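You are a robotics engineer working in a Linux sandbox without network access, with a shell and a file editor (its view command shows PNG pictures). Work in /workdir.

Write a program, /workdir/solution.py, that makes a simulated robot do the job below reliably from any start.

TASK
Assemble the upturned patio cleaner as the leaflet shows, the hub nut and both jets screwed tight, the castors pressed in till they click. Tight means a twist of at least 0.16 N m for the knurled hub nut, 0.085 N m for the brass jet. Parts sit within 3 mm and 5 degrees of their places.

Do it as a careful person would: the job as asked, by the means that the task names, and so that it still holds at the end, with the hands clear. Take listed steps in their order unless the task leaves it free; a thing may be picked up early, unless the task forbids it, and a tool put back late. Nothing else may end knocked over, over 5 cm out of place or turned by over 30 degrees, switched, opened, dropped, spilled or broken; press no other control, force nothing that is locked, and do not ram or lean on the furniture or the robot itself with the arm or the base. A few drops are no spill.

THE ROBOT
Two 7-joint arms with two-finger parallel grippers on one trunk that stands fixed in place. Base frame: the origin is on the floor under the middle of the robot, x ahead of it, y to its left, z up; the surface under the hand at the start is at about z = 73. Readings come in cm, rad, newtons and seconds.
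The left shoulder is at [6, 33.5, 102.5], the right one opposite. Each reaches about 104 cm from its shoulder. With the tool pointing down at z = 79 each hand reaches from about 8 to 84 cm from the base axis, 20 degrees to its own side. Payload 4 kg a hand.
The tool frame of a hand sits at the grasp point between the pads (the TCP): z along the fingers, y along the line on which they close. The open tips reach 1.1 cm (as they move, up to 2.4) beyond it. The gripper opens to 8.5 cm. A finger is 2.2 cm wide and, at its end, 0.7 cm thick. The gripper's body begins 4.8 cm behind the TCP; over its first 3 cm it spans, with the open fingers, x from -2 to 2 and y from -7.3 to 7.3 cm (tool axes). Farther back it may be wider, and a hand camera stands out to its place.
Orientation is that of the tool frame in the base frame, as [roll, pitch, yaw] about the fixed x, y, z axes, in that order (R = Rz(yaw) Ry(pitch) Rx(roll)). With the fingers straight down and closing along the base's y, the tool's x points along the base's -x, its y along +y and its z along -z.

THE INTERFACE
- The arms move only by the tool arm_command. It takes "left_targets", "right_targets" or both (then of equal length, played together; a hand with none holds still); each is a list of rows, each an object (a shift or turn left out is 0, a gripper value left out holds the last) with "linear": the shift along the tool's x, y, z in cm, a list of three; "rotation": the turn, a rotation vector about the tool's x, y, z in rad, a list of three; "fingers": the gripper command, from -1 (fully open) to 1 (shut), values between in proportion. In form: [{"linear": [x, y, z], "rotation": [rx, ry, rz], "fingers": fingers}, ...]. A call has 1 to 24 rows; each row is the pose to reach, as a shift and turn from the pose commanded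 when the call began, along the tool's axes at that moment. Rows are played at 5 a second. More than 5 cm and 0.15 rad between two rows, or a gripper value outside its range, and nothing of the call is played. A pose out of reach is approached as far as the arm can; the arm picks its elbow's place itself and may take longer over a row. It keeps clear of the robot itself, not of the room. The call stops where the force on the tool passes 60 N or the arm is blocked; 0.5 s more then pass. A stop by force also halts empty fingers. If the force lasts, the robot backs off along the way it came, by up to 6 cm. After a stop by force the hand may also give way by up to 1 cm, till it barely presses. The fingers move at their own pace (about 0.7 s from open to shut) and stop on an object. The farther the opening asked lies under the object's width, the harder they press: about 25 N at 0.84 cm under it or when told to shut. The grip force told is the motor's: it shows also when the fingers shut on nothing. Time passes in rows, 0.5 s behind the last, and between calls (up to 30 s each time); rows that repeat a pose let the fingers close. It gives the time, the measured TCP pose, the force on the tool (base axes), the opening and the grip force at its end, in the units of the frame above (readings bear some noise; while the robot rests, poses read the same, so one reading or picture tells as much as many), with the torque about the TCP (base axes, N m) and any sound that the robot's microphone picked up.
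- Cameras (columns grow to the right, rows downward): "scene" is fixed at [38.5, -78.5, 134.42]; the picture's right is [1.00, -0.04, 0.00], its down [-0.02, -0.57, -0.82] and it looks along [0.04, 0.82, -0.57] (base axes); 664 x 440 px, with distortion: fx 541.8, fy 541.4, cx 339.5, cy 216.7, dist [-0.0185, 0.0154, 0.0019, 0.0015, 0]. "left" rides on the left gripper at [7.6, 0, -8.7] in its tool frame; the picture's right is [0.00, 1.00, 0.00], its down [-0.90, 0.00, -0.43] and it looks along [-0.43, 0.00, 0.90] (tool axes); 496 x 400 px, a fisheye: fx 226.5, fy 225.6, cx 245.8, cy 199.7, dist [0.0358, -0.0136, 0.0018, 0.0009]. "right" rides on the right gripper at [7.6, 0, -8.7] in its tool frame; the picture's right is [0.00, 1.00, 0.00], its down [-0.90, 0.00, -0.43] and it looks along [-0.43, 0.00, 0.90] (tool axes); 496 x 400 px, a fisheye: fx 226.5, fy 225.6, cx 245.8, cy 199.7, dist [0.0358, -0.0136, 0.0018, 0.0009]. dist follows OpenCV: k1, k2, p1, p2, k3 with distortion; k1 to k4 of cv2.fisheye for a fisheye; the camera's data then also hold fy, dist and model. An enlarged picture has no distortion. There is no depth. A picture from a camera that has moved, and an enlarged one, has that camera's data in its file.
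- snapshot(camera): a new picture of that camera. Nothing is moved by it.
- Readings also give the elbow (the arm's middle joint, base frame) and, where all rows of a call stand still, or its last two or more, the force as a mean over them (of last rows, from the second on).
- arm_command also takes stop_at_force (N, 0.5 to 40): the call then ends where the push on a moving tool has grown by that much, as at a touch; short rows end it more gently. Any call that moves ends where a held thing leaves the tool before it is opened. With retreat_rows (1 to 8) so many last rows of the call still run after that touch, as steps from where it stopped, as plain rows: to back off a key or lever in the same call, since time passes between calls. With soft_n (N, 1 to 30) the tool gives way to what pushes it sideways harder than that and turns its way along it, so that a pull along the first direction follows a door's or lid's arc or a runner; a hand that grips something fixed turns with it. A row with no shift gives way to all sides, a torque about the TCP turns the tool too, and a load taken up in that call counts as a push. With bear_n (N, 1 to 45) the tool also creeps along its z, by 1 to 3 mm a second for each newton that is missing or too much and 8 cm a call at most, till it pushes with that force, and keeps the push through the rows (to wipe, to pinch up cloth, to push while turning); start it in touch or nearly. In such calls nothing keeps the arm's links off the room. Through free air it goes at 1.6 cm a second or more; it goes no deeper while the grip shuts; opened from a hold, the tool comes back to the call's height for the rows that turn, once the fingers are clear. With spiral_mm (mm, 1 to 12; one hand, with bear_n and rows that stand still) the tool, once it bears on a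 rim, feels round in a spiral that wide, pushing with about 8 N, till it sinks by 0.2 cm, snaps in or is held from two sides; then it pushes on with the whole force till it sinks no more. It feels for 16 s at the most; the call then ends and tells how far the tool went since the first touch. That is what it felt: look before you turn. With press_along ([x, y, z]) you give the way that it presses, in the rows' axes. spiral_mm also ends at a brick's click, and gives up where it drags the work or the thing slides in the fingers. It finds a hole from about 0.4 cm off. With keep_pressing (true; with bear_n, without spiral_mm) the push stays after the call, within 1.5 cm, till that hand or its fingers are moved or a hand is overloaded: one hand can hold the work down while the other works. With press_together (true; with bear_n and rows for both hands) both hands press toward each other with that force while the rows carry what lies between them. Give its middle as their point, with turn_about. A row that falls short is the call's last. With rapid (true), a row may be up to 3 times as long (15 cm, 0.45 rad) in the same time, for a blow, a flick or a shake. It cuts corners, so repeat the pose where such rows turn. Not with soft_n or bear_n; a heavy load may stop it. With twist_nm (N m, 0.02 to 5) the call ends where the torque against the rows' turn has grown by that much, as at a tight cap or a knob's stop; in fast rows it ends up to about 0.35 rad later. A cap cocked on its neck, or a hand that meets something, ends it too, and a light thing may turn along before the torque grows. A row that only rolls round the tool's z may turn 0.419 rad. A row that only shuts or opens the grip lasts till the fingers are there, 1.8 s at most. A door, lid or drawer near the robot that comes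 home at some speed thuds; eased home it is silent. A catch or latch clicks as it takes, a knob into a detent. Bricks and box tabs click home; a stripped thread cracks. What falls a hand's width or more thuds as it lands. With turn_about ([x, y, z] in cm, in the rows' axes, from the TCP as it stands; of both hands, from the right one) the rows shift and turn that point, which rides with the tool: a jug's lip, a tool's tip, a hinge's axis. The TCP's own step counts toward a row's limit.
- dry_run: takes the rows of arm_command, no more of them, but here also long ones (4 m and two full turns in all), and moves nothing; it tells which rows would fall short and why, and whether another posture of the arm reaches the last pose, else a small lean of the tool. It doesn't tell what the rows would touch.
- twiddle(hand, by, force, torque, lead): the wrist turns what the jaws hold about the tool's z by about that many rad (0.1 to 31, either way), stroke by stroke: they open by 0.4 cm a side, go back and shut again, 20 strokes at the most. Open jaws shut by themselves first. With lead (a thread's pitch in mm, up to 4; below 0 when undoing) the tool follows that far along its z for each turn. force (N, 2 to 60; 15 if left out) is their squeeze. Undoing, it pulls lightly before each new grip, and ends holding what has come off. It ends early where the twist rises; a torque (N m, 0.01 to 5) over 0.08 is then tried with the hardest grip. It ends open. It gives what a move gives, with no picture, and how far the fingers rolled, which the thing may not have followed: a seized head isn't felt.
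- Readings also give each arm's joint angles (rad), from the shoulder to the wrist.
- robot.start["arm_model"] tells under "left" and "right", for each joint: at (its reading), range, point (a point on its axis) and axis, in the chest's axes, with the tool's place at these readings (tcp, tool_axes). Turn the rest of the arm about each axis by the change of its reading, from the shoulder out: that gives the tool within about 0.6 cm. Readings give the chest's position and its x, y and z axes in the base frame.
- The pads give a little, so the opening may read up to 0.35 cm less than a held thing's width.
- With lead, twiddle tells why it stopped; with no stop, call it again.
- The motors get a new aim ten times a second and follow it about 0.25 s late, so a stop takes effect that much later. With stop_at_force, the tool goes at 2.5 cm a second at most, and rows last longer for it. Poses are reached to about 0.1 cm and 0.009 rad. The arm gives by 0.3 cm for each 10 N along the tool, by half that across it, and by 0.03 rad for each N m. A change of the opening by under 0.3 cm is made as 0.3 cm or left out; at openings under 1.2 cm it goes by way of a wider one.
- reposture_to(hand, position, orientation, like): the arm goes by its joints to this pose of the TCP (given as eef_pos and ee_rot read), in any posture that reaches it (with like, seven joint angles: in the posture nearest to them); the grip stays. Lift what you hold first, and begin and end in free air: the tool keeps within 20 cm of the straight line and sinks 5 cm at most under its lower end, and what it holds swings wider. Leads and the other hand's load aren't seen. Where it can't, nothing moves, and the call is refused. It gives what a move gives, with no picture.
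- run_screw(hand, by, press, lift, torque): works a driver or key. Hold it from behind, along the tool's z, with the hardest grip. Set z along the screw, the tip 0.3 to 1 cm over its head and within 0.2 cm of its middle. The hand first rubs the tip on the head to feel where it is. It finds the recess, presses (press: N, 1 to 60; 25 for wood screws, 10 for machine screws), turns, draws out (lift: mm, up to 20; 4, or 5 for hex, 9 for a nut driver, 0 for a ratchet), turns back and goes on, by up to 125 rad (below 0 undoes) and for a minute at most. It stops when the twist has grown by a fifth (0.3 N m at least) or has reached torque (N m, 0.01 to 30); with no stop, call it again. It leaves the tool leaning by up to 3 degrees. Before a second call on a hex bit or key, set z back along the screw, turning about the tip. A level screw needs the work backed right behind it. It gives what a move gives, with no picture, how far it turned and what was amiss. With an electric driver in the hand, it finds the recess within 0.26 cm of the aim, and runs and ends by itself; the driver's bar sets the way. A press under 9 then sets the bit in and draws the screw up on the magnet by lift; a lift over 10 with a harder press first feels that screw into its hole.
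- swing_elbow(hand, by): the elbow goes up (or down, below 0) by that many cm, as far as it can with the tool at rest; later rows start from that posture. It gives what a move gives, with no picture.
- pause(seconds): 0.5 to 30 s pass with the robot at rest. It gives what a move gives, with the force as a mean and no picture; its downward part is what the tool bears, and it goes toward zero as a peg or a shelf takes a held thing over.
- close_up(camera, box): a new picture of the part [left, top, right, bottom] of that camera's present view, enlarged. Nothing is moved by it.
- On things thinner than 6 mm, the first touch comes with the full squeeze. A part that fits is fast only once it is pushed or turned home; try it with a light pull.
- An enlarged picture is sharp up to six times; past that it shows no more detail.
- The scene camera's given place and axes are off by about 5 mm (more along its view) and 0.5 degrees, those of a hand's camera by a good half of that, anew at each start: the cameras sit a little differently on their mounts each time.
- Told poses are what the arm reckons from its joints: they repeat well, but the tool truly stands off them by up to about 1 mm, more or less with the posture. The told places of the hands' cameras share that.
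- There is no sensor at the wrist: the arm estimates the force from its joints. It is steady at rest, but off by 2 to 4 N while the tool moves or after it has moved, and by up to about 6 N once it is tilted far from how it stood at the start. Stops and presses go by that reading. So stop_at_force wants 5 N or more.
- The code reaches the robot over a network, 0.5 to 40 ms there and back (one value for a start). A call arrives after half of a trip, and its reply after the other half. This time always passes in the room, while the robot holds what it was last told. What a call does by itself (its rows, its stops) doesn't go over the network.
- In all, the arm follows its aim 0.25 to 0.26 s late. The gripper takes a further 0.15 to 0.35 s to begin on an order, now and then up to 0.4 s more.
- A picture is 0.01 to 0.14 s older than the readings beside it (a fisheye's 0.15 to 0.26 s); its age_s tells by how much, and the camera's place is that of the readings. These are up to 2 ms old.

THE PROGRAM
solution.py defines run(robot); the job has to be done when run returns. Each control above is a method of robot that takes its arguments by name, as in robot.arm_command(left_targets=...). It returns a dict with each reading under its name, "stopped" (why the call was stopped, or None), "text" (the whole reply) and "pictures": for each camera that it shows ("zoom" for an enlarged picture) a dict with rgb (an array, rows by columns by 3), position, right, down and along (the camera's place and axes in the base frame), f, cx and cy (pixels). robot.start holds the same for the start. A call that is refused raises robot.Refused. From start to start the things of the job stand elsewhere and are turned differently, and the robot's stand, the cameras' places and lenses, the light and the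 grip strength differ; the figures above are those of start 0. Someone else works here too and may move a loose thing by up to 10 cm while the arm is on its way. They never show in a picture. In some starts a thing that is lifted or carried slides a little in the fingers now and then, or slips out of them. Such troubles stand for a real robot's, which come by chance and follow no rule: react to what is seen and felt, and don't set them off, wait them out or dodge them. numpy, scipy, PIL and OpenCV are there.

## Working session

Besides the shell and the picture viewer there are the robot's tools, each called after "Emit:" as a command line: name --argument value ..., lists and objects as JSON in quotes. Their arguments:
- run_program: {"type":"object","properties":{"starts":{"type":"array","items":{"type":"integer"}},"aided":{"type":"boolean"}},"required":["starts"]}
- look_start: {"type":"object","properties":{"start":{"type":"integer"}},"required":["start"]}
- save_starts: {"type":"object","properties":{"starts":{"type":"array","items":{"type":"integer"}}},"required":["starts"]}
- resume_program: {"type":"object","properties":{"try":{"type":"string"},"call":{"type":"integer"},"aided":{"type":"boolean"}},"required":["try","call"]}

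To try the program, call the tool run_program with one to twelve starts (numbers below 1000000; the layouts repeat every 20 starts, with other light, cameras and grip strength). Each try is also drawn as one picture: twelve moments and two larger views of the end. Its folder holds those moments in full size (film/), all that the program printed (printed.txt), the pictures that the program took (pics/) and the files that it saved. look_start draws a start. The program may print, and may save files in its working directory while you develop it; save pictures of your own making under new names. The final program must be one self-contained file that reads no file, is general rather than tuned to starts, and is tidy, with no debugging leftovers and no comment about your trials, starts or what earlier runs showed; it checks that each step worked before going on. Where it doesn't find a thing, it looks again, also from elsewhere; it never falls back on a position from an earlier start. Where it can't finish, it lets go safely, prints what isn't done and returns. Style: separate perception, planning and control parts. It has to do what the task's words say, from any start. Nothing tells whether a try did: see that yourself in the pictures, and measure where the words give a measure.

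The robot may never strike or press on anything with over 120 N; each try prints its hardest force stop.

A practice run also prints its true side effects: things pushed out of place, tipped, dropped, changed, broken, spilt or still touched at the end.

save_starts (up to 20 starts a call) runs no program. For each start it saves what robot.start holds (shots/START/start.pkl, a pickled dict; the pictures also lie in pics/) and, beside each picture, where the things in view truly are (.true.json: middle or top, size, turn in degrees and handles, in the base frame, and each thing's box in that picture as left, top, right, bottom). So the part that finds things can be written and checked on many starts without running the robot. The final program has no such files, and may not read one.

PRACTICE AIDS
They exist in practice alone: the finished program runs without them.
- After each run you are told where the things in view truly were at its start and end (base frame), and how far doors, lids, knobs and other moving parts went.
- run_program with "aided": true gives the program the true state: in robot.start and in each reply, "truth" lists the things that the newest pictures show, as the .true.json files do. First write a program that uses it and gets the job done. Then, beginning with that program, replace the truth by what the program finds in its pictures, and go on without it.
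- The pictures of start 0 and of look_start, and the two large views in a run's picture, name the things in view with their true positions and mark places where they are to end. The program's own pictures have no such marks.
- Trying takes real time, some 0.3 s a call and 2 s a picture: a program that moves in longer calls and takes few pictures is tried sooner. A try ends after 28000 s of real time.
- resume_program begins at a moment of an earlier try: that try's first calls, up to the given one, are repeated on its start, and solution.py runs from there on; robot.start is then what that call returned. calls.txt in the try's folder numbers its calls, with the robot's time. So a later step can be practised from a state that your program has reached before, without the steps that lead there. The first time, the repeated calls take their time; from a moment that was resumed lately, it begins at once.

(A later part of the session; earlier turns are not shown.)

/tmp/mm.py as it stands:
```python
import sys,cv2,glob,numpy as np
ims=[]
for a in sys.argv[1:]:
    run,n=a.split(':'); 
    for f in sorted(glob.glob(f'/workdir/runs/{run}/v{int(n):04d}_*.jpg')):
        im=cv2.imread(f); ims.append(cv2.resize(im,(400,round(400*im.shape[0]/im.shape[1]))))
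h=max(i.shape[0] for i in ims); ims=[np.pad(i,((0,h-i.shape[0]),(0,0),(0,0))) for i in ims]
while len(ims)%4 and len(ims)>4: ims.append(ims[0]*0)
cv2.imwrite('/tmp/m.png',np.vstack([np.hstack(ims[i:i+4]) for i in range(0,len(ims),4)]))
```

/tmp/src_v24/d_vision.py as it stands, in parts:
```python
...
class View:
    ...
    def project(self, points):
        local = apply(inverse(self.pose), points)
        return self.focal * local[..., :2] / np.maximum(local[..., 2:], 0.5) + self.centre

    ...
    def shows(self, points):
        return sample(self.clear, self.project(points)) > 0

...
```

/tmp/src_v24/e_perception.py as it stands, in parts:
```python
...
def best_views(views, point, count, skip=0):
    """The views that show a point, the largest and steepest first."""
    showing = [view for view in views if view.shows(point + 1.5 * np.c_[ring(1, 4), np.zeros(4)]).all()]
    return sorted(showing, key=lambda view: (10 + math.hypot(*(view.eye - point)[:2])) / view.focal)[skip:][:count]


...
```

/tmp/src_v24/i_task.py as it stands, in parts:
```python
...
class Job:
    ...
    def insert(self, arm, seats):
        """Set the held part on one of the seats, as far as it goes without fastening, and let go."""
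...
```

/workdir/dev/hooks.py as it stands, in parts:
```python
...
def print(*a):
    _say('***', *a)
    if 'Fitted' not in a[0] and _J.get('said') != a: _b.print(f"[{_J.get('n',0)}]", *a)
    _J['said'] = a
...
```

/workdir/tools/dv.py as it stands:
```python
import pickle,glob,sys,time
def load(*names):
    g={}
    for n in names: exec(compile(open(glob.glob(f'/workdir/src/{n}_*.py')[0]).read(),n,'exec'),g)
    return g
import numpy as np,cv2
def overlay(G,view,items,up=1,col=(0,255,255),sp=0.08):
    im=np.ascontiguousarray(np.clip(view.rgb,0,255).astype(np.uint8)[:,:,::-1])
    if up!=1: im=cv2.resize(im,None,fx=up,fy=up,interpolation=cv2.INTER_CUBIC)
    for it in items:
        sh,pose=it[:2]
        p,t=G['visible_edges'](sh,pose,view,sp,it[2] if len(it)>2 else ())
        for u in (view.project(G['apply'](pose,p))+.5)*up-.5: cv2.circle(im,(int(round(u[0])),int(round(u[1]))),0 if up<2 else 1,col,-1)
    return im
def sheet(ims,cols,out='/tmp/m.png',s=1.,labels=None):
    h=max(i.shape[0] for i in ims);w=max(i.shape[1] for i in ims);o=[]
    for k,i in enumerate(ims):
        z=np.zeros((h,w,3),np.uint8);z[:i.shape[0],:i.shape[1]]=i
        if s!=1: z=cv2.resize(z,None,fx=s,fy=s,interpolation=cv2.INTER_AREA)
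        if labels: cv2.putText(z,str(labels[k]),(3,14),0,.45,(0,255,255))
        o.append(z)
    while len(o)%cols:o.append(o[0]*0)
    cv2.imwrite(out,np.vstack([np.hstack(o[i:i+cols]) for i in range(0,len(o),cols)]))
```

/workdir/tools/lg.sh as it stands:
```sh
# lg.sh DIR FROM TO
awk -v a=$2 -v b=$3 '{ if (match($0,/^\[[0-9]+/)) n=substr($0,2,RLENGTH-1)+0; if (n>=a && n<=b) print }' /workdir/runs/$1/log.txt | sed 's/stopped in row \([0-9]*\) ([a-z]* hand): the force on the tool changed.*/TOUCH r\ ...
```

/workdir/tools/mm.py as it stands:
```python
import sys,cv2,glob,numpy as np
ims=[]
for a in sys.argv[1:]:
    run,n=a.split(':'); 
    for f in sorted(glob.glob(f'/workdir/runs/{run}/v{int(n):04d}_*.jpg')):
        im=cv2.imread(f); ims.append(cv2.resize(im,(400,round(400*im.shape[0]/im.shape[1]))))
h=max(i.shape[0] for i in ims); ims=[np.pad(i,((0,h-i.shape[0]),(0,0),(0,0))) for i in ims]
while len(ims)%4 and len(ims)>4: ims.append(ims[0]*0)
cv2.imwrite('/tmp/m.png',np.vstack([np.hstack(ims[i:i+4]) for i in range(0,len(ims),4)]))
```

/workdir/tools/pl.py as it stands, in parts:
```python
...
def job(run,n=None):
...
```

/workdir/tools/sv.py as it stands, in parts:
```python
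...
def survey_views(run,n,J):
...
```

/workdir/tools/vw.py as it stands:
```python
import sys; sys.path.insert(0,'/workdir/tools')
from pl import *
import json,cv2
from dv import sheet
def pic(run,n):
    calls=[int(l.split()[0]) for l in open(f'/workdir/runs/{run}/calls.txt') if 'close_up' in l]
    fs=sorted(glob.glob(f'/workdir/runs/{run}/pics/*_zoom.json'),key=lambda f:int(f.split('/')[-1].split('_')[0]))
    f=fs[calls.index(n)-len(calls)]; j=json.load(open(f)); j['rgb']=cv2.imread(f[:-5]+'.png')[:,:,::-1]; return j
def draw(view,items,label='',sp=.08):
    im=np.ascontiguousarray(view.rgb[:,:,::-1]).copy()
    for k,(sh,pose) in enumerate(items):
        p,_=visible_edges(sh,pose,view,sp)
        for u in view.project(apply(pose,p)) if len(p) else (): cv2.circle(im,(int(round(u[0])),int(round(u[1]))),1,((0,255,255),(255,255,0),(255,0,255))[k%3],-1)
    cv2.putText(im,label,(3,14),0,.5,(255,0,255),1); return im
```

```bash
cd /workdir && sh tools/lg.sh 037_start108 66 150 170 | grep -v "seat s\|^ castor\|^ brass" | head -24; python3 - <<'E'
import sys; sys.path.insert(0,'/workdir/tools')
from sv import *
from vw import draw
run='037_start108'
ims=[]
for n in (146,210):
    J=job(run,n); wide,close=survey_views(run,n,J); at=np.array([71.1,5.5,74.6])
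    print([v.shows(at[None])[0] for v in wide], sum(v.shows(at[None])[0] for v in close), len(best_views(close,at,9)))
    for v in (best_views(close,at,2)+best_views(wide,at,2))[:3]:
        u=v.project(at).astype(int)
        ims.append(cv2.resize(np.pad(v.rgb[:,:,::-1],((90,90),(90,90),(0,0)))[u[1]:u[1]+180,u[0]:u[0]+180],(300,300)))
cv2.imwrite('/tmp/m.png',np.hstack(ims))
E
```

```text
[66] survey True votes 0.08 
 deck 49.8,-5.6,75.9 90 lean 0 s0.77 
 ball bearing 52.8,17.2,73.6 -12 lean 0 s0.76 
 spray bar 36.5,18.9,73.6 176 lean 0 s0.59 
 blue collar 36.6,9.4,73.4 -0 lean 1 s0.80 
 hub nut 51.1,9.1,73.7 1 lean 0 s0.76 
[66] CHOOSE ball bearing [52.8 17.21 73.62] right cost 1.79 w3.20 grasp 1.42 spare 1.4 pick tilt 0d camyaw 3 place tilt 0u camyaw 0 [49.86 -5.55 74.23] seat
[70] part ball bearing s0.86 lean 0 [52.78 17.2 73.63] [-0.02 -0.01 0.01 -0. 0. -0. ]
[74] part ball bearing s0.84 lean 0 [52.75 17.21 73.63] [-0.03 0. -0. 0. -0. -0.07]
[79] TRUE ball bearing [66. 6.8 74.6] -23.0 tilt 89
[79] reposture_to {} [53.68, 6.57, 85.93] F [2.2, 1.3, -1.1] gap 0.0 heard: thud | stopped (right hand): the held thing left the tool; the commanded pose is now the measu
[79] *** Setback: the ball bearing left the fingers
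[80] TRUE ball bearing [71.1 5.5 74.6] 167.0 tilt 90
[140] survey True votes 0.12 
 deck 49.8,-5.6,75.8 90 lean 0 s0.80 
 spray bar 36.5,19.0,73.6 176 lean 0 s0.60 
 blue collar 36.5,9.4,73.4 9 lean 0 s0.82 
 hub nut 51.1,9.2,73.7 0 lean 0 s0.78 
[146] stance ball bearing [-0.01 -0.15 -0.28] lean 0.067 yaw 5 s0.00
[146] *** Setback: no ball bearing is to be seen
[np.False_, np.False_, np.True_, np.False_, np.False_, np.False_, np.True_, np.False_] 2 0
[np.False_, np.False_, np.True_, np.False_, np.False_, np.False_, np.False_, np.False_] 2 2
```

View /tmp/m.png

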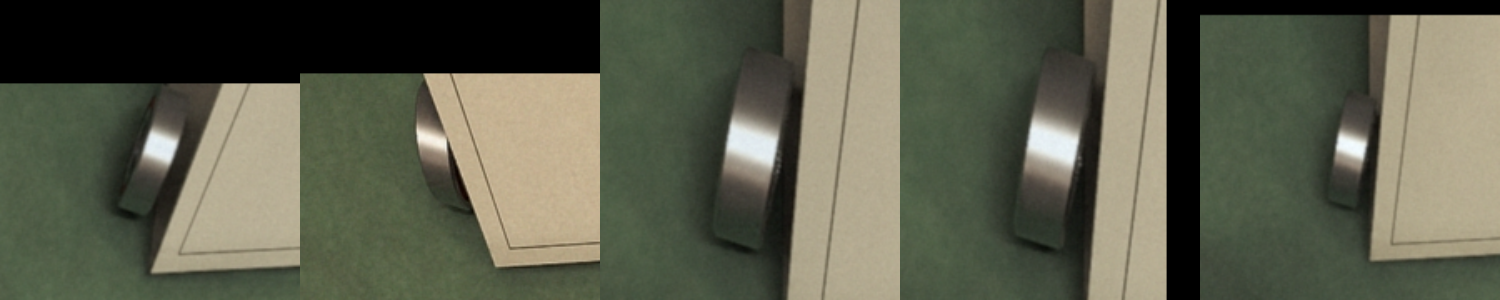

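```bash
cd /workdir && cat src/d_vision.py | sed -n 1,150p
```

```text
# ======================================================================================
# Perception: matching shapes to pictures
# ======================================================================================

def camera_pose(picture):
    axes = np.c_[picture["right"], picture["down"], picture["along"]]
    return frame(picture["position"], Rotation.from_matrix(axes).as_matrix())


TABLE_HUE = np.array([-0.14, 0.0, -0.27])


def white_balance(rgb):
    """The gains that undo a camera's colour cast, from a picture that mostly shows the green table."""
    colours = cv2.blur(np.asarray(rgb, np.float32), (5, 5))[::4, ::4].reshape(-1, 3)
    colours = np.log(colours[(colours[:, 1] > 35) & (colours.max(1) < 245)] + 1)
    hues = colours - colours[:, 1:2]
    hue = np.median(hues[hues.sum(1) <= np.median(hues.sum(1))], 0)
    for _ in range(3):
        misses = np.linalg.norm(hues - hue, axis=1)
        hue = np.median(hues[misses <= np.percentile(misses, 30)], 0)
    return np.exp(TABLE_HUE - hue).astype(np.float32)


class View:
    """An enlarged picture from a hand's camera, with the fields that shapes are matched to."""

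    def __init__(self, picture, mount=None, covers=(), gains=1.0):
        self.rgb = np.asarray(picture["rgb"], np.uint8)
        self.gains = gains
        self.pose = camera_pose(picture) @ (np.eye(4) if mount is None else mount)
        self.focal = picture["f"]
        self.centre = np.array([picture["cx"], picture["cy"]])
        self.clear = np.zeros(self.rgb.shape[:2], np.uint8)
        self.clear[3:-3, 3:-3] = 1
        for corners in covers:
            self.paint(self.clear, corners, 0, 0.04)

    @property
    def eye(self):
        return self.pose[:3, 3]

    def project(self, points):
        local = apply(inverse(self.pose), points)
        return self.focal * local[..., :2] / np.maximum(local[..., 2:], 0.5) + self.centre

    def scale(self, pose, points):
        """Pixels for each centimetre at the middle of some points in a pose's frame."""
        return self.focal / max(np.dot(apply(pose, points.mean(0)) - self.eye, self.pose[:3, 2]), 1.0)

    def shows(self, points):
        return sample(self.clear, self.project(points)) > 0

    def paint(self, mask, points, value, border):
        """Fill the outline of some points, and a border in cm round it, in a mask of the picture."""
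        outline = cv2.convexHull(np.clip(self.project(points), -1e4, 1e4).round().astype(np.int32))
        cv2.fillConvexPoly(mask, outline, value)
        cv2.polylines(mask, [outline], True, value, max(1, round(2 * border * self.scale(np.eye(4), points))))

    def tints(self):
        """Masks of the colours that tell the things apart."""
        smooth = cv2.GaussianBlur(self.rgb.astype(np.float32), (0, 0), 1.0)
        balanced = smooth * self.gains
        balanced += np.clip((smooth - 210) / 25, 0, 1) * (balanced.max(2, keepdims=True) - balanced)
        red, green, blue = np.moveaxis(np.log(balanced + 12), 2, 0)
        warm, cool = red - green, blue - green
        table = (warm + cool < -0.16) & (warm > -0.27) & (warm < 0.03) & (cool > -0.39) & (cool < -0.09)
        if table.any():
            table &= green < np.percentile(green[table], 90) + 0.12
        shaded_brass = (cool < -0.33) & (warm > 0.15) & (balanced[..., 1] < 60)
        brass = ((cool < -0.42) & (warm > -0.1) | shaded_brass) & (warm < 0.65)
        masks = {"table": table,
                 "red": (warm > 0.25) & (cool > -0.2 - 0.1 * warm),
                 "blue": (cool > 0.18) & (warm < 0),
                 "brass": brass,
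                 "gleam": brass | (smooth[..., :2].min(2) > 210),
                 "wood": (warm > 0.12) & (cool < -0.28),
                 "bare": ~table & (abs(warm) < 0.25) & (abs(cool) < 0.25)}
        return {name: mask.astype(np.uint8) for name, mask in masks.items()}

    def field(self, blur):
        """The picture's edges, smeared over about this many pixels."""
        return smeared_edges(self, 0.8 * 1.3 ** max(0, round(math.log(blur / 0.8, 1.3))))


def sample(image, pixels):
    """The image's values between its pixels; zero outside it."""
    grid = np.asarray(pixels, np.float32).reshape(-1, 2)
    padded = np.concatenate([grid, np.zeros((-len(grid) % 1024, 2), np.float32)]).reshape(-1, 1024, 2)
    values = cv2.remap(image, padded, None, cv2.INTER_LINEAR)
    return values.reshape(-1, *image.shape[2:])[:len(grid)].reshape(*pixels.shape[:-1], *image.shape[2:])


@functools.lru_cache(32)
def smeared_edges(view, blur):
    return cv2.GaussianBlur(thin_edges(view), (0, 0), blur) * (2.5 * blur)


@functools.lru_cache(16)
def thin_edges(view):
    """Edges one pixel wide and of like weight, as vectors at twice the angle of their normals."""
    image = np.log(cv2.GaussianBlur(view.rgb.astype(np.float32), (0, 0), 0.9) + 25)
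    across, downward = cv2.Scharr(image, -1, 1, 0) / 32, cv2.Scharr(image, -1, 0, 1) / 32
    doubled = np.dstack([(across ** 2 - downward ** 2).mean(2), (2 * across * downward).mean(2)])
    energy = np.hypot(doubled[..., 0], doubled[..., 1])
    angle = 0.5 * np.arctan2(doubled[..., 1], doubled[..., 0])
    step = np.dstack([np.cos(angle), np.sin(angle)])
    grid = np.dstack(np.indices(energy.shape, np.float32)[::-1])
    ahead, behind = (cv2.remap(energy, grid + sign * step, None, cv2.INTER_LINEAR) for sign in (1, -1))
    crest = (energy >= ahead) & (energy > behind)
    floor = max(8 * np.median(energy), 0.012 ** 2)
    return (doubled * (crest / (energy + floor))[..., None]).astype(np.float32)


def in_sight(points, pose, view, screens):
    """Which points, given in the pose's frame, lie in the picture and behind none of the screens."""
    kept = view.shows(apply(pose, points))
    for shape, place in screens:
        if kept.any():
            back = inverse(place)
            kept[kept] = ~shape.hides(apply(back @ pose, points[kept]), apply(back, view.eye))
    return kept


def visible_edges(shape, pose, view, spacing, screens=()):
    """The shape's edge points and directions, in its own frame, that the view can show."""
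    points, tangents = shape.edges(apply(inverse(pose), view.eye), spacing)
    kept = in_sight(points, pose, view, [(shape, pose), *screens])
    return points[kept], tangents[kept]


def image_edges(view, pose, points, tangents):
    """Pixels, normals and doubled normals of edge points, and how much of their length shows."""
    pixels = view.project(apply(pose, points))
    along = (view.project(apply(pose, points + 0.01 * tangents)) - pixels) * 100
    weight = np.minimum(np.linalg.norm(along, axis=1) / view.scale(pose, points), 1.0)
    normal = unit(along)[:, ::-1] * (1, -1)
    return pixels, normal, np.c_[normal[:, 0] ** 2 - normal[:, 1] ** 2, 2 * normal.prod(1)], weight


def edge_offsets(view, pose, points, tangents, reach):
    """For each edge point: how far the picture's edges draw it, in pixels, and how strongly."""
    pixels, normal, doubled, weight = image_edges(view, pose, points, tangents)
    reach = max(reach * view.scale(pose, points), 1.0)
    offsets = np.linspace(-2.5, 2.5, 17) * reach
    found = sample(view.field(reach / 4), pixels[:, None] + offsets[:, None] * normal[:, None])
    pull = np.maximum((found * doubled[:, None]).sum(2), 0) ** 2 * np.exp(-0.5 * (offsets / reach) ** 2)
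```

```bash
cd /workdir && sed -n 150,240p src/d_vision.py; cat tools/sv.py; for r in "101 335 362" "106 385 412" "104 205 262" "103 515 545"; do set -- $r; echo "== $1"; sh tools/lg.sh 037_start$1 $2 $3 170 | grep -v "^ castor\|^ brass\|^ deck\|^ hub" | cut -c1-150; done
```

```text
    pull = np.maximum((found * doubled[:, None]).sum(2), 0) ** 2 * np.exp(-0.5 * (offsets / reach) ** 2)
    total = pull.sum(1)
    return normal, pull @ offsets / (total + 1e-6), weight * total / (total + 0.5)


def edge_equations(view, pose, points, tangents, reach):
    """Weighted rows that tie a small step of the pose to the offsets seen, in cm."""
    normal, offsets, weight = edge_offsets(view, pose, points, tangents, reach)
    world = apply(pose, points)
    local = apply(inverse(view.pose), world)
    slope = np.c_[normal, -(normal * local[:, :2]).sum(1) / local[:, 2]] @ view.pose[:3, :3].T
    root = np.sqrt(weight)
    return (np.c_[slope, np.cross(world - pose[:3, 3], slope)] * root[:, None],
            offsets * local[:, 2] / view.focal * root)


def edge_marks(shape, pose, views, offsets, blur, screens, spacing):
    """How well the pictures show each visible edge point at each shift of the pose, with weights and directions."""
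    parts = [(np.zeros((0, len(offsets))), np.zeros(0), np.zeros((0, 2)))]
    for view in views:
        points, tangents = visible_edges(shape, pose, view, spacing, screens)
        if len(points):
            _, _, doubled, weight = image_edges(view, pose, points, tangents)
            field = view.field(max(1.0, blur * view.scale(pose, points)))
            seen = sample(field, view.project(apply(pose, points) + offsets[:, None]))
            parts.append((np.clip((seen * doubled).sum(2), -0.2, 0.8).T / 0.8, weight, doubled))
    return map(np.concatenate, zip(*parts))


def scan(shape, pose, views, offsets, blur, screens=(), spacing=0.12):
    """For each shift of the pose: the share of the visible edges that the pictures show in their places."""
    marks, weights, _ = edge_marks(shape, pose, views, offsets, blur, screens, spacing)
    return weights @ marks / (weights.sum() + 0.6 / spacing)


def match(shape, pose, views, screens=(), spacing=0.12):
    return scan(shape, pose, views, np.zeros((1, 3)), 0.025, screens, spacing)[0]


def appraise(shape, pose, views, screens, spacing):
    """A match that must hold in all directions of the edges, as a mere stripe's doesn't, and the evidence.

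    The evidence is the length by which the edges shown outweigh those missing; it decides between rival poses.
    """
    marks, weights, doubled = edge_marks(shape, pose, views, np.zeros((1, 3)), 0.025, screens, spacing)
    ways = np.vstack([weights, weights * (1 + ring(1, 8) @ doubled.T) ** 2])
    overall, *by_direction = ways @ marks[:, 0] / (ways.sum(1) + 0.6 / spacing)
    return min(overall, 1.6 * min(by_direction)), spacing * weights @ (marks[:, 0] - 0.35) / max(len(views), 1)


def tint_shares(kind, pose, views, offsets, screens=()):
    """For each shift of the pose: the share of the kind's visible spots that show its colour."""
    found, total = np.zeros(len(offsets)), 0
    for view in views:
        points = apply(pose, kind.spots[in_sight(kind.spots, pose, view, [(kind.shape, pose), *screens])])
        if len(points):
            found += sample(view.tints[kind.tint], view.project(points + offsets[:, None])).sum(1)
            total += len(points)
    return found / max(total, 1)


def refine(shape, pose, views, stiffness, reaches, screens=(), spacing=0.12, anchor=None, pivot=(0, 0, 0)):
    """Draw the pose to the pictures' edges. Stiffness (6 x 6, about the pivot) holds it to the anchor."""
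    anchor = (pose if anchor is None else anchor) @ shift(*pivot)
    for reach in reaches:
        seen = [(view, *visible_edges(shape, pose, view, spacing, screens)) for view in views]
        seen = [(view, points - pivot, tangents) for view, points, tangents in seen if len(points)]
        pose = pose @ shift(*pivot)
        for _ in range(6 if seen else 0):
            rows, offsets = (np.concatenate(part) for part in
                             zip(*(edge_equations(view, pose, *edges, reach) for view, *edges in seen)))
            trust = 1 / (4 * reach) ** 2
            step = np.linalg.solve(trust * rows.T @ rows + stiffness,
                                   trust * rows.T @ offsets - stiffness @ difference(pose, anchor))
            pose = nudged(pose, 1.3 * step)
        pose = pose @ inverse(shift(*pivot))
    return pose


def held_to(position, angles, axes=None):
    """The stiffness for these doubts of position and angle along the given axes."""
    stiffness = np.diag(1 / np.r_[position, angles] ** 2)
    if axes is None:
        return stiffness
    both = np.kron(np.eye(2), axes[:3, :3])
    return both @ stiffness @ both.T


# offline survey on the pictures of a run: sv.py RUN N
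import sys; sys.path.insert(0,'/workdir/tools')
from pl import *
import json,cv2
def survey_views(run,n,J):
    ns=sorted(int(f.split('bench')[1][:-4]) for f in glob.glob(f'/workdir/runs/{run}/bench*.pkl')); k=min(range(len(ns)),key=lambda i:abs(ns[i]-n))
    gs=[]
    for f in sorted(glob.glob(f'/workdir/runs/{run}/pics/*_zoom.json'),key=lambda f:int(f.split('/')[-1].split('_')[0])):
        j=json.load(open(f)); j['file']=f[:-5]+'.png'
        if gs and np.linalg.norm(np.subtract(gs[-1][0]['position'],j['position']))<.3: gs[-1].append(j)
        else: gs.append([j])
    gs=[g[-5:] for g in gs if len(g)>=5 and g[0]['position'][2]>106 and abs(g[0]['along'][0]+.43)<.02][8*k:8*k+8]
    for g in gs:
        for j in g: j['rgb']=cv2.imread(j['file'])[:,:,::-1]
    wide,close=[],[]
    for g in gs:
        arm=J.arms[0] if g[0]['position'][1]>1 else J.arms[1]
        tool=pointing_down(np.array(g[0]['position'])-(7.6,0,8.7),math.pi)
        V=[View(j,arm.mount,[apply(tool,c) for c in hand_corners(8.5)],arm.gains) for j in g]; wide.append(V[0]); close+=V[1:]
    return wide,close
if __name__=='__main__':
  for a in sys.argv[1:]:
    run,n=a.split(':'); n=int(n); J=job(run,n); b=J.bench; wide,close=survey_views(run,n,J); t=time.time()
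    old=list(b.loose); missing=[s.kind for st in STEPS for s in st if s not in b.fitted]
    b.update(wide,close,{k:missing.count(k) for k in missing})
    print(a,len(wide),f'{time.time()-t:.0f}s deck {b.deck.score:.2f}',' '.join(f"{p.kind.name.split()[-1]} {p.score:.2f}"+('' if any(o.kind is p.kind and o.away(p.middle)<.5 for o in old) else f' NEW{p.middle}') for p in b.loose), 'LOST',[(o.kind.name,o.middle,round(o.score,2)) for o in old if not any(o.kind is p.kind and o.away(p.middle)<.5 for p in b.loose)])
== 101
[338] seat s0.30 [-0.37 0.02 0.01 -0. -0. -0.01] deckz 73.00 | deck s0.84 [-0.09 -0.01 -0. -0. ] play -2.5
[338] stance brass jet [-0.01 0. 0.79] lean 0.021 yaw 32 s0.52
[346] seat s0.14 [-0.09 -0.06 -0.02 0. -0. 0.01] deckz 72.96 | deck s0.60 [ 0.04 0.01 -0.01 0. ] play -2.5
[346] stance brass jet [-0.01 -0. 0.74] lean 0.010 yaw 31 s0.81
[349] twiddle {'by': 7.0} [48.38, 16.37, 80.02] F [-0.1, -2.7, -1.3] gap 2.45 fingers rolled: 6.999 | strokes: 3
[352] TRUE brass jet [42.4 10.3 74.2] 179.0 tilt 90
[352] TRUE brass jet [47.6 0.7 78.1] -4.0 tilt 1
[352] twiddle {'by': 7.0} [48.61, 16.3, 79.76] F [0.0, -2.3, 0.0] gap 0.0 fingers rolled: 4.363 | strokes: 2 | stopped: the grip shut on nothing
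[355] twiddle {'by': 7.0} [48.43, 16.26, 79.79] F [1.1, -2.4, 1.2] gap 0.0 fingers rolled: 0.035 | strokes: 1 | stopped: the grip shut on nothing
[356] TRUE brass jet [48.2 0.6 77.8] 1.0 tilt 1
[360] seat s0.77 [ 0.02 0.01 0.03 -0. -0. -0.01] deckz 72.99 | deck s0.65 [ 0.09 -0.03 -0.04 -0. ] play 1.6
[360] stance brass jet [-0.04 -0.05 -0.26] lean 0.013 yaw 36 s0.00
[360] *** Setback: the brass jet isn't on its seat
== 106
[387] held s0.74 [-0. 0.02 0.09 0. -0. -0.01] gap [1.83]
[389] seat s0.78 [ 0.13 0.16 0.09 0. 0. -0.01] deckz 72.97 | deck s0.54 [-0.16 0.03 -0.06 -0.01] play -3.0
[392] held s0.73 [-0.05 -0.03 -0.02 -0. -0. -0. ] gap [1.83]
[394] seat s0.71 [ 0.17 0.22 0.08 0. 0. -0.01] deckz 73.00 | deck s0.51 [-0.18 -0.25 -0.06 0. ] play -2.5
[397] held s0.73 [-0. 0.02 -0.03 -0. -0. -0. ] gap [1.83]
[398] | deck s0.50 [-0.44 -0.47 -0.08 -0. ] play 2.5
[399] seat s0.17 [-0.12 -0.19 0.01 0. 0. 0. ] deckz 72.94 | deck s0.50 [-0.44 -0.47 -0.08 -0. ] play 2.5
[402] held s0.74 [ 0.03 -0.02 -0.08 0. -0.01 -0. ] gap [1.83]
[403] | deck s0.47 [ 0.08 -0.06 -0.01 -0. ] play 0.7
[404] seat s0.27 [ 0.64 0.52 0.07 -0. -0. -0.01] deckz 73.00 | deck s0.47 [ 0.08 -0.06 -0.01 -0. ] play 0.7
[406] release [ 0.03 -0.02 0.43] F [-1.4, -0.9, 1.9]
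[407] TRUE brass jet [52.8 15.9 78.5] 165.0 tilt 0
[411] seat s0.67 [ 0.13 -0. 0.03 0. -0. -0.01] deckz 72.93 | deck s0.52 [ 0.24 0.39 -0.02 -0. ] play -2.1
[411] stance brass jet [-0.03 0.09 1.16] lean 0.025 yaw 74 s0.16
[411] *** Setback: the brass jet isn't on its seat
== 104
[206] seat s0.85 [ 0.03 -0.04 0.03 0. 0. -0. ] deckz 73.04 | deck s0.60 [ 0. 0.03 -0.01 -0. ] play 0.0
[206] stance blue collar [ 0.01 -0.01 -0.06] lean 0.007 yaw -105 s0.92
[206] *** Fitted: blue collar
[206] CHOOSE spray bar [27.92 28.68 73.59] right cost 2.04 w2.28 grasp 1.14 spare 1.4 pick tilt 0u camyaw 82 place tilt 0u camyaw 90 [43.59 8.41 76.32
[214] part spray bar s0.57 lean 0 [27.98 28.66 73.58] [ 0.07 -0.01 -0.02 0.01 0. 0.01]
[218] part spray bar s0.59 lean 0 [27.94 28.67 73.56] [-0.04 0. -0.02 -0. 0. -0. ]
[225] held s0.59 [ 0.1 0.15 -0.23 0.01 -0.01 -0.01] gap [2.41]
[227] seat s0.69 [ 0.02 0. 0.04 0. 0. -0. ] deckz 73.03 | deck s0.67 [ 0.08 -0.08 -0.05 0.01] play 0.0
[230] held s0.56 [-0.05 0.04 0.15 0.01 0. -0. ] gap [2.41]
[232] seat s0.68 [ 0.01 0. 0.01 0. 0. -0. ] deckz 73.00 | deck s0.64 [ 0.01 -0.02 -0.04 -0. ] play 0.0
[234] {'sf': 6.0} [43.54, 8.39, 79.26] F [-0.6, -2.2, -0.8] gap 2.41 TOUCH r12
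[235] {'bear_n': 9.0} [43.56, 8.44, 79.25] F [-2.0, -4.1, 7.3] gap 2.41 
[236] {'bear_n': 9.0, 'spiral_mm': 4.0} [43.69, 8.5, 79.24] F [-3.5, -2.2, 4.7] gap 2.41 the right tool went since the first touch: [0.15, 0.03, 0.0]
[237] {'bear_n': 9.0, 'spiral_mm': 4.0} [43.86, 8.41, 79.25] F [4.7, -1.3, 6.4] gap 2.41 the right tool went since the first touch: [0.16, -0.09, 0.01
[238] {'bear_n': 9.0, 'spiral_mm': 4.0} [43.95, 8.37, 79.25] F [1.9, 1.7, 3.8] gap 2.41 the right tool went since the first touch: [0.1, -0.02, 0.0]
[238] *** Setback: the spray bar doesn't go onto its seat
[239] TRUE patio cleaner deck [43.8 8. 75.9] -90.0 tilt 0
[239] TRUE ball bearing [43.8 8. 74.8] -44.0 tilt 0
[239] TRUE seal collar [43.8 8. 75.9] 8.0 tilt 0
[244] TRUE spray bar [ 59.1 -13. 73.6] -90.0 tilt 0
[245] CHOOSE spray bar [ 59. -13. 73.6] right cost 1.12 w2.28 grasp 1.14 spare 1.4 pick tilt 0d camyaw 90 place tilt 0u camyaw -89 [43.71 8.32 76.28] 
[249] part spray bar s0.71 lean 0 [ 59.11 -13.02 73.58] [ 0.11 -0.02 -0.02 0.01 0. 0. ]
[253] part spray bar s0.67 lean 1 [ 59.08 -13.04 73.58] [-0.03 -0.02 -0. 0. 0. -0. ]
[262] held s0.62 [-0.09 -0.06 0.14 -0.02 -0.02 0. ] gap [2.41]
== 103
[519] seat s0.19 [-0.03 -0.02 0.01 0. 0. 0. ] deckz 73.07 | deck s0.62 [ 0.01 -0.01 -0. -0. ] play 0.7
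[519] stance castor [-0.13 0.04 -0.34] lean 0.007 yaw 0 s0.72
[519] *** Fitted: castor
[519] CHOOSE castor [ 54.61 -19.91 73.97] right cost 2.76 w3.00 grasp 0.52 spare 1.4 pick tilt 6u camyaw -5 place tilt 5u camyaw 90 [ 63.6 -31.9 74.07
[523] part castor s0.78 lean 92 [ 54.56 -19.92 73.96] [-0.05 -0.01 -0.01 0. -0.02 -0. ]
[527] part castor s0.69 lean 92 [ 54.52 -19.92 73.98] [-0.05 -0. 0.02 -0. 0. 0. ]
[535] {'sf': 6.0} [62.69, -27.61, 76.75] F [-0.2, 0.4, 1.8] gap 3.0 TOUCH r5
[536] {'sf': 6.0} [62.7, -27.55, 76.75] F [0.1, 1.0, 1.5] gap 3.0 TOUCH r5
[536] *** Setback: something lies where the castor was to go
```

```bash
cd /workdir && sh tools/lg.sh 037_start101 300 338 170 | grep -v "^ castor\|^ brass\|^ deck\|^ hub" | cut -c1-150 | tail -16; grep -h "stance brass" runs/03[47]*/log.txt | awk '{gsub(/[\[\]]/," "); z=$9; if (z>0.25) printf "%.2f ", z}' | tr ' ' '\n' | sort | uniq -c | awk '{printf "%s:%s ",$2,$1}'; python3 tools/mm.py 037_start101:331 037_start101:338 037_start101:346 037_start106:394 037_start106:398 037_start106:399 037_start106:403 037_start106:411
```

```text
[306] TRUE brass jet [31. 11. 73.8] -30.0 tilt 90
[307] CHOOSE brass jet [31. 11. 73.8] left cost 2.51 w1.85 grasp 1.15 spare 1.4 pick tilt 35d camyaw -120 place tilt 55u camyaw 87 [48.45 16.06 76.91]
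[312] part brass jet s0.84 lean 90 [30.94 10.95 73.8 ] [-0.06 -0.05 -0. -0. -0. 0.01]
[316] part brass jet s0.75 lean 90 [30.92 10.93 73.79] [-0.02 -0.02 -0. -0. 0. 0. ]
[324] held s0.86 [-0.08 -0.03 0.02 0.01 0.02 -0. ] gap [1.84]
[326] seat s0.81 [ 0.06 0.01 0.01 0. 0. -0.02] deckz 73.01 | deck s0.84 [-0.05 0.15 -0.12 0. ] play -2.5
[329] held s0.84 [ 0.05 0.01 0.02 0.01 -0. -0. ] gap [1.84]
[331] seat s0.89 [ 0.06 0.01 -0.01 -0. 0. -0.02] deckz 73.00 | deck s0.86 [-0.05 0.02 -0. 0. ] play -2.5
[333] TRUE brass jet [48.4 0.7 78.2] 2.0 tilt 2
[333] {'sf': 6.0} [48.44, 14.46, 79.7] F [-2.6, 0.9, 3.2] gap 1.84 TOUCH r10
[333] release [ 0.07 -0.01 0.58] F [-2.6, 0.9, 3.2]
[334] TRUE brass jet [48.5 16.2 78.4] 179.0 tilt 0
[338] seat s0.30 [-0.37 0.02 0.01 -0. -0. -0.01] deckz 73.00 | deck s0.84 [-0.09 -0.01 -0. -0. ] play -2.5
[338] stance brass jet [-0.01 0. 0.79] lean 0.021 yaw 32 s0.52
0.26:4 0.27:1 0.28:1 0.29:3 0.30:4 0.32:2 0.33:2 0.34:1 0.35:2 0.36:1 0.37:1 0.38:2 0.39:1 0.40:1 0.41:2 0.42:2 0.43:1 0.44:2 0.45:3 0.46:2 0.47:1 0.48:4 0.49:4 0.50:5 0.51:3 0.52:3 0.54:2 0.55:1 0.56:1 0.58:1 0.60:2 0.62:2 0.64:2 0.65:3 0.71:1 0.74:1 0.79:2 1.16:1 
```

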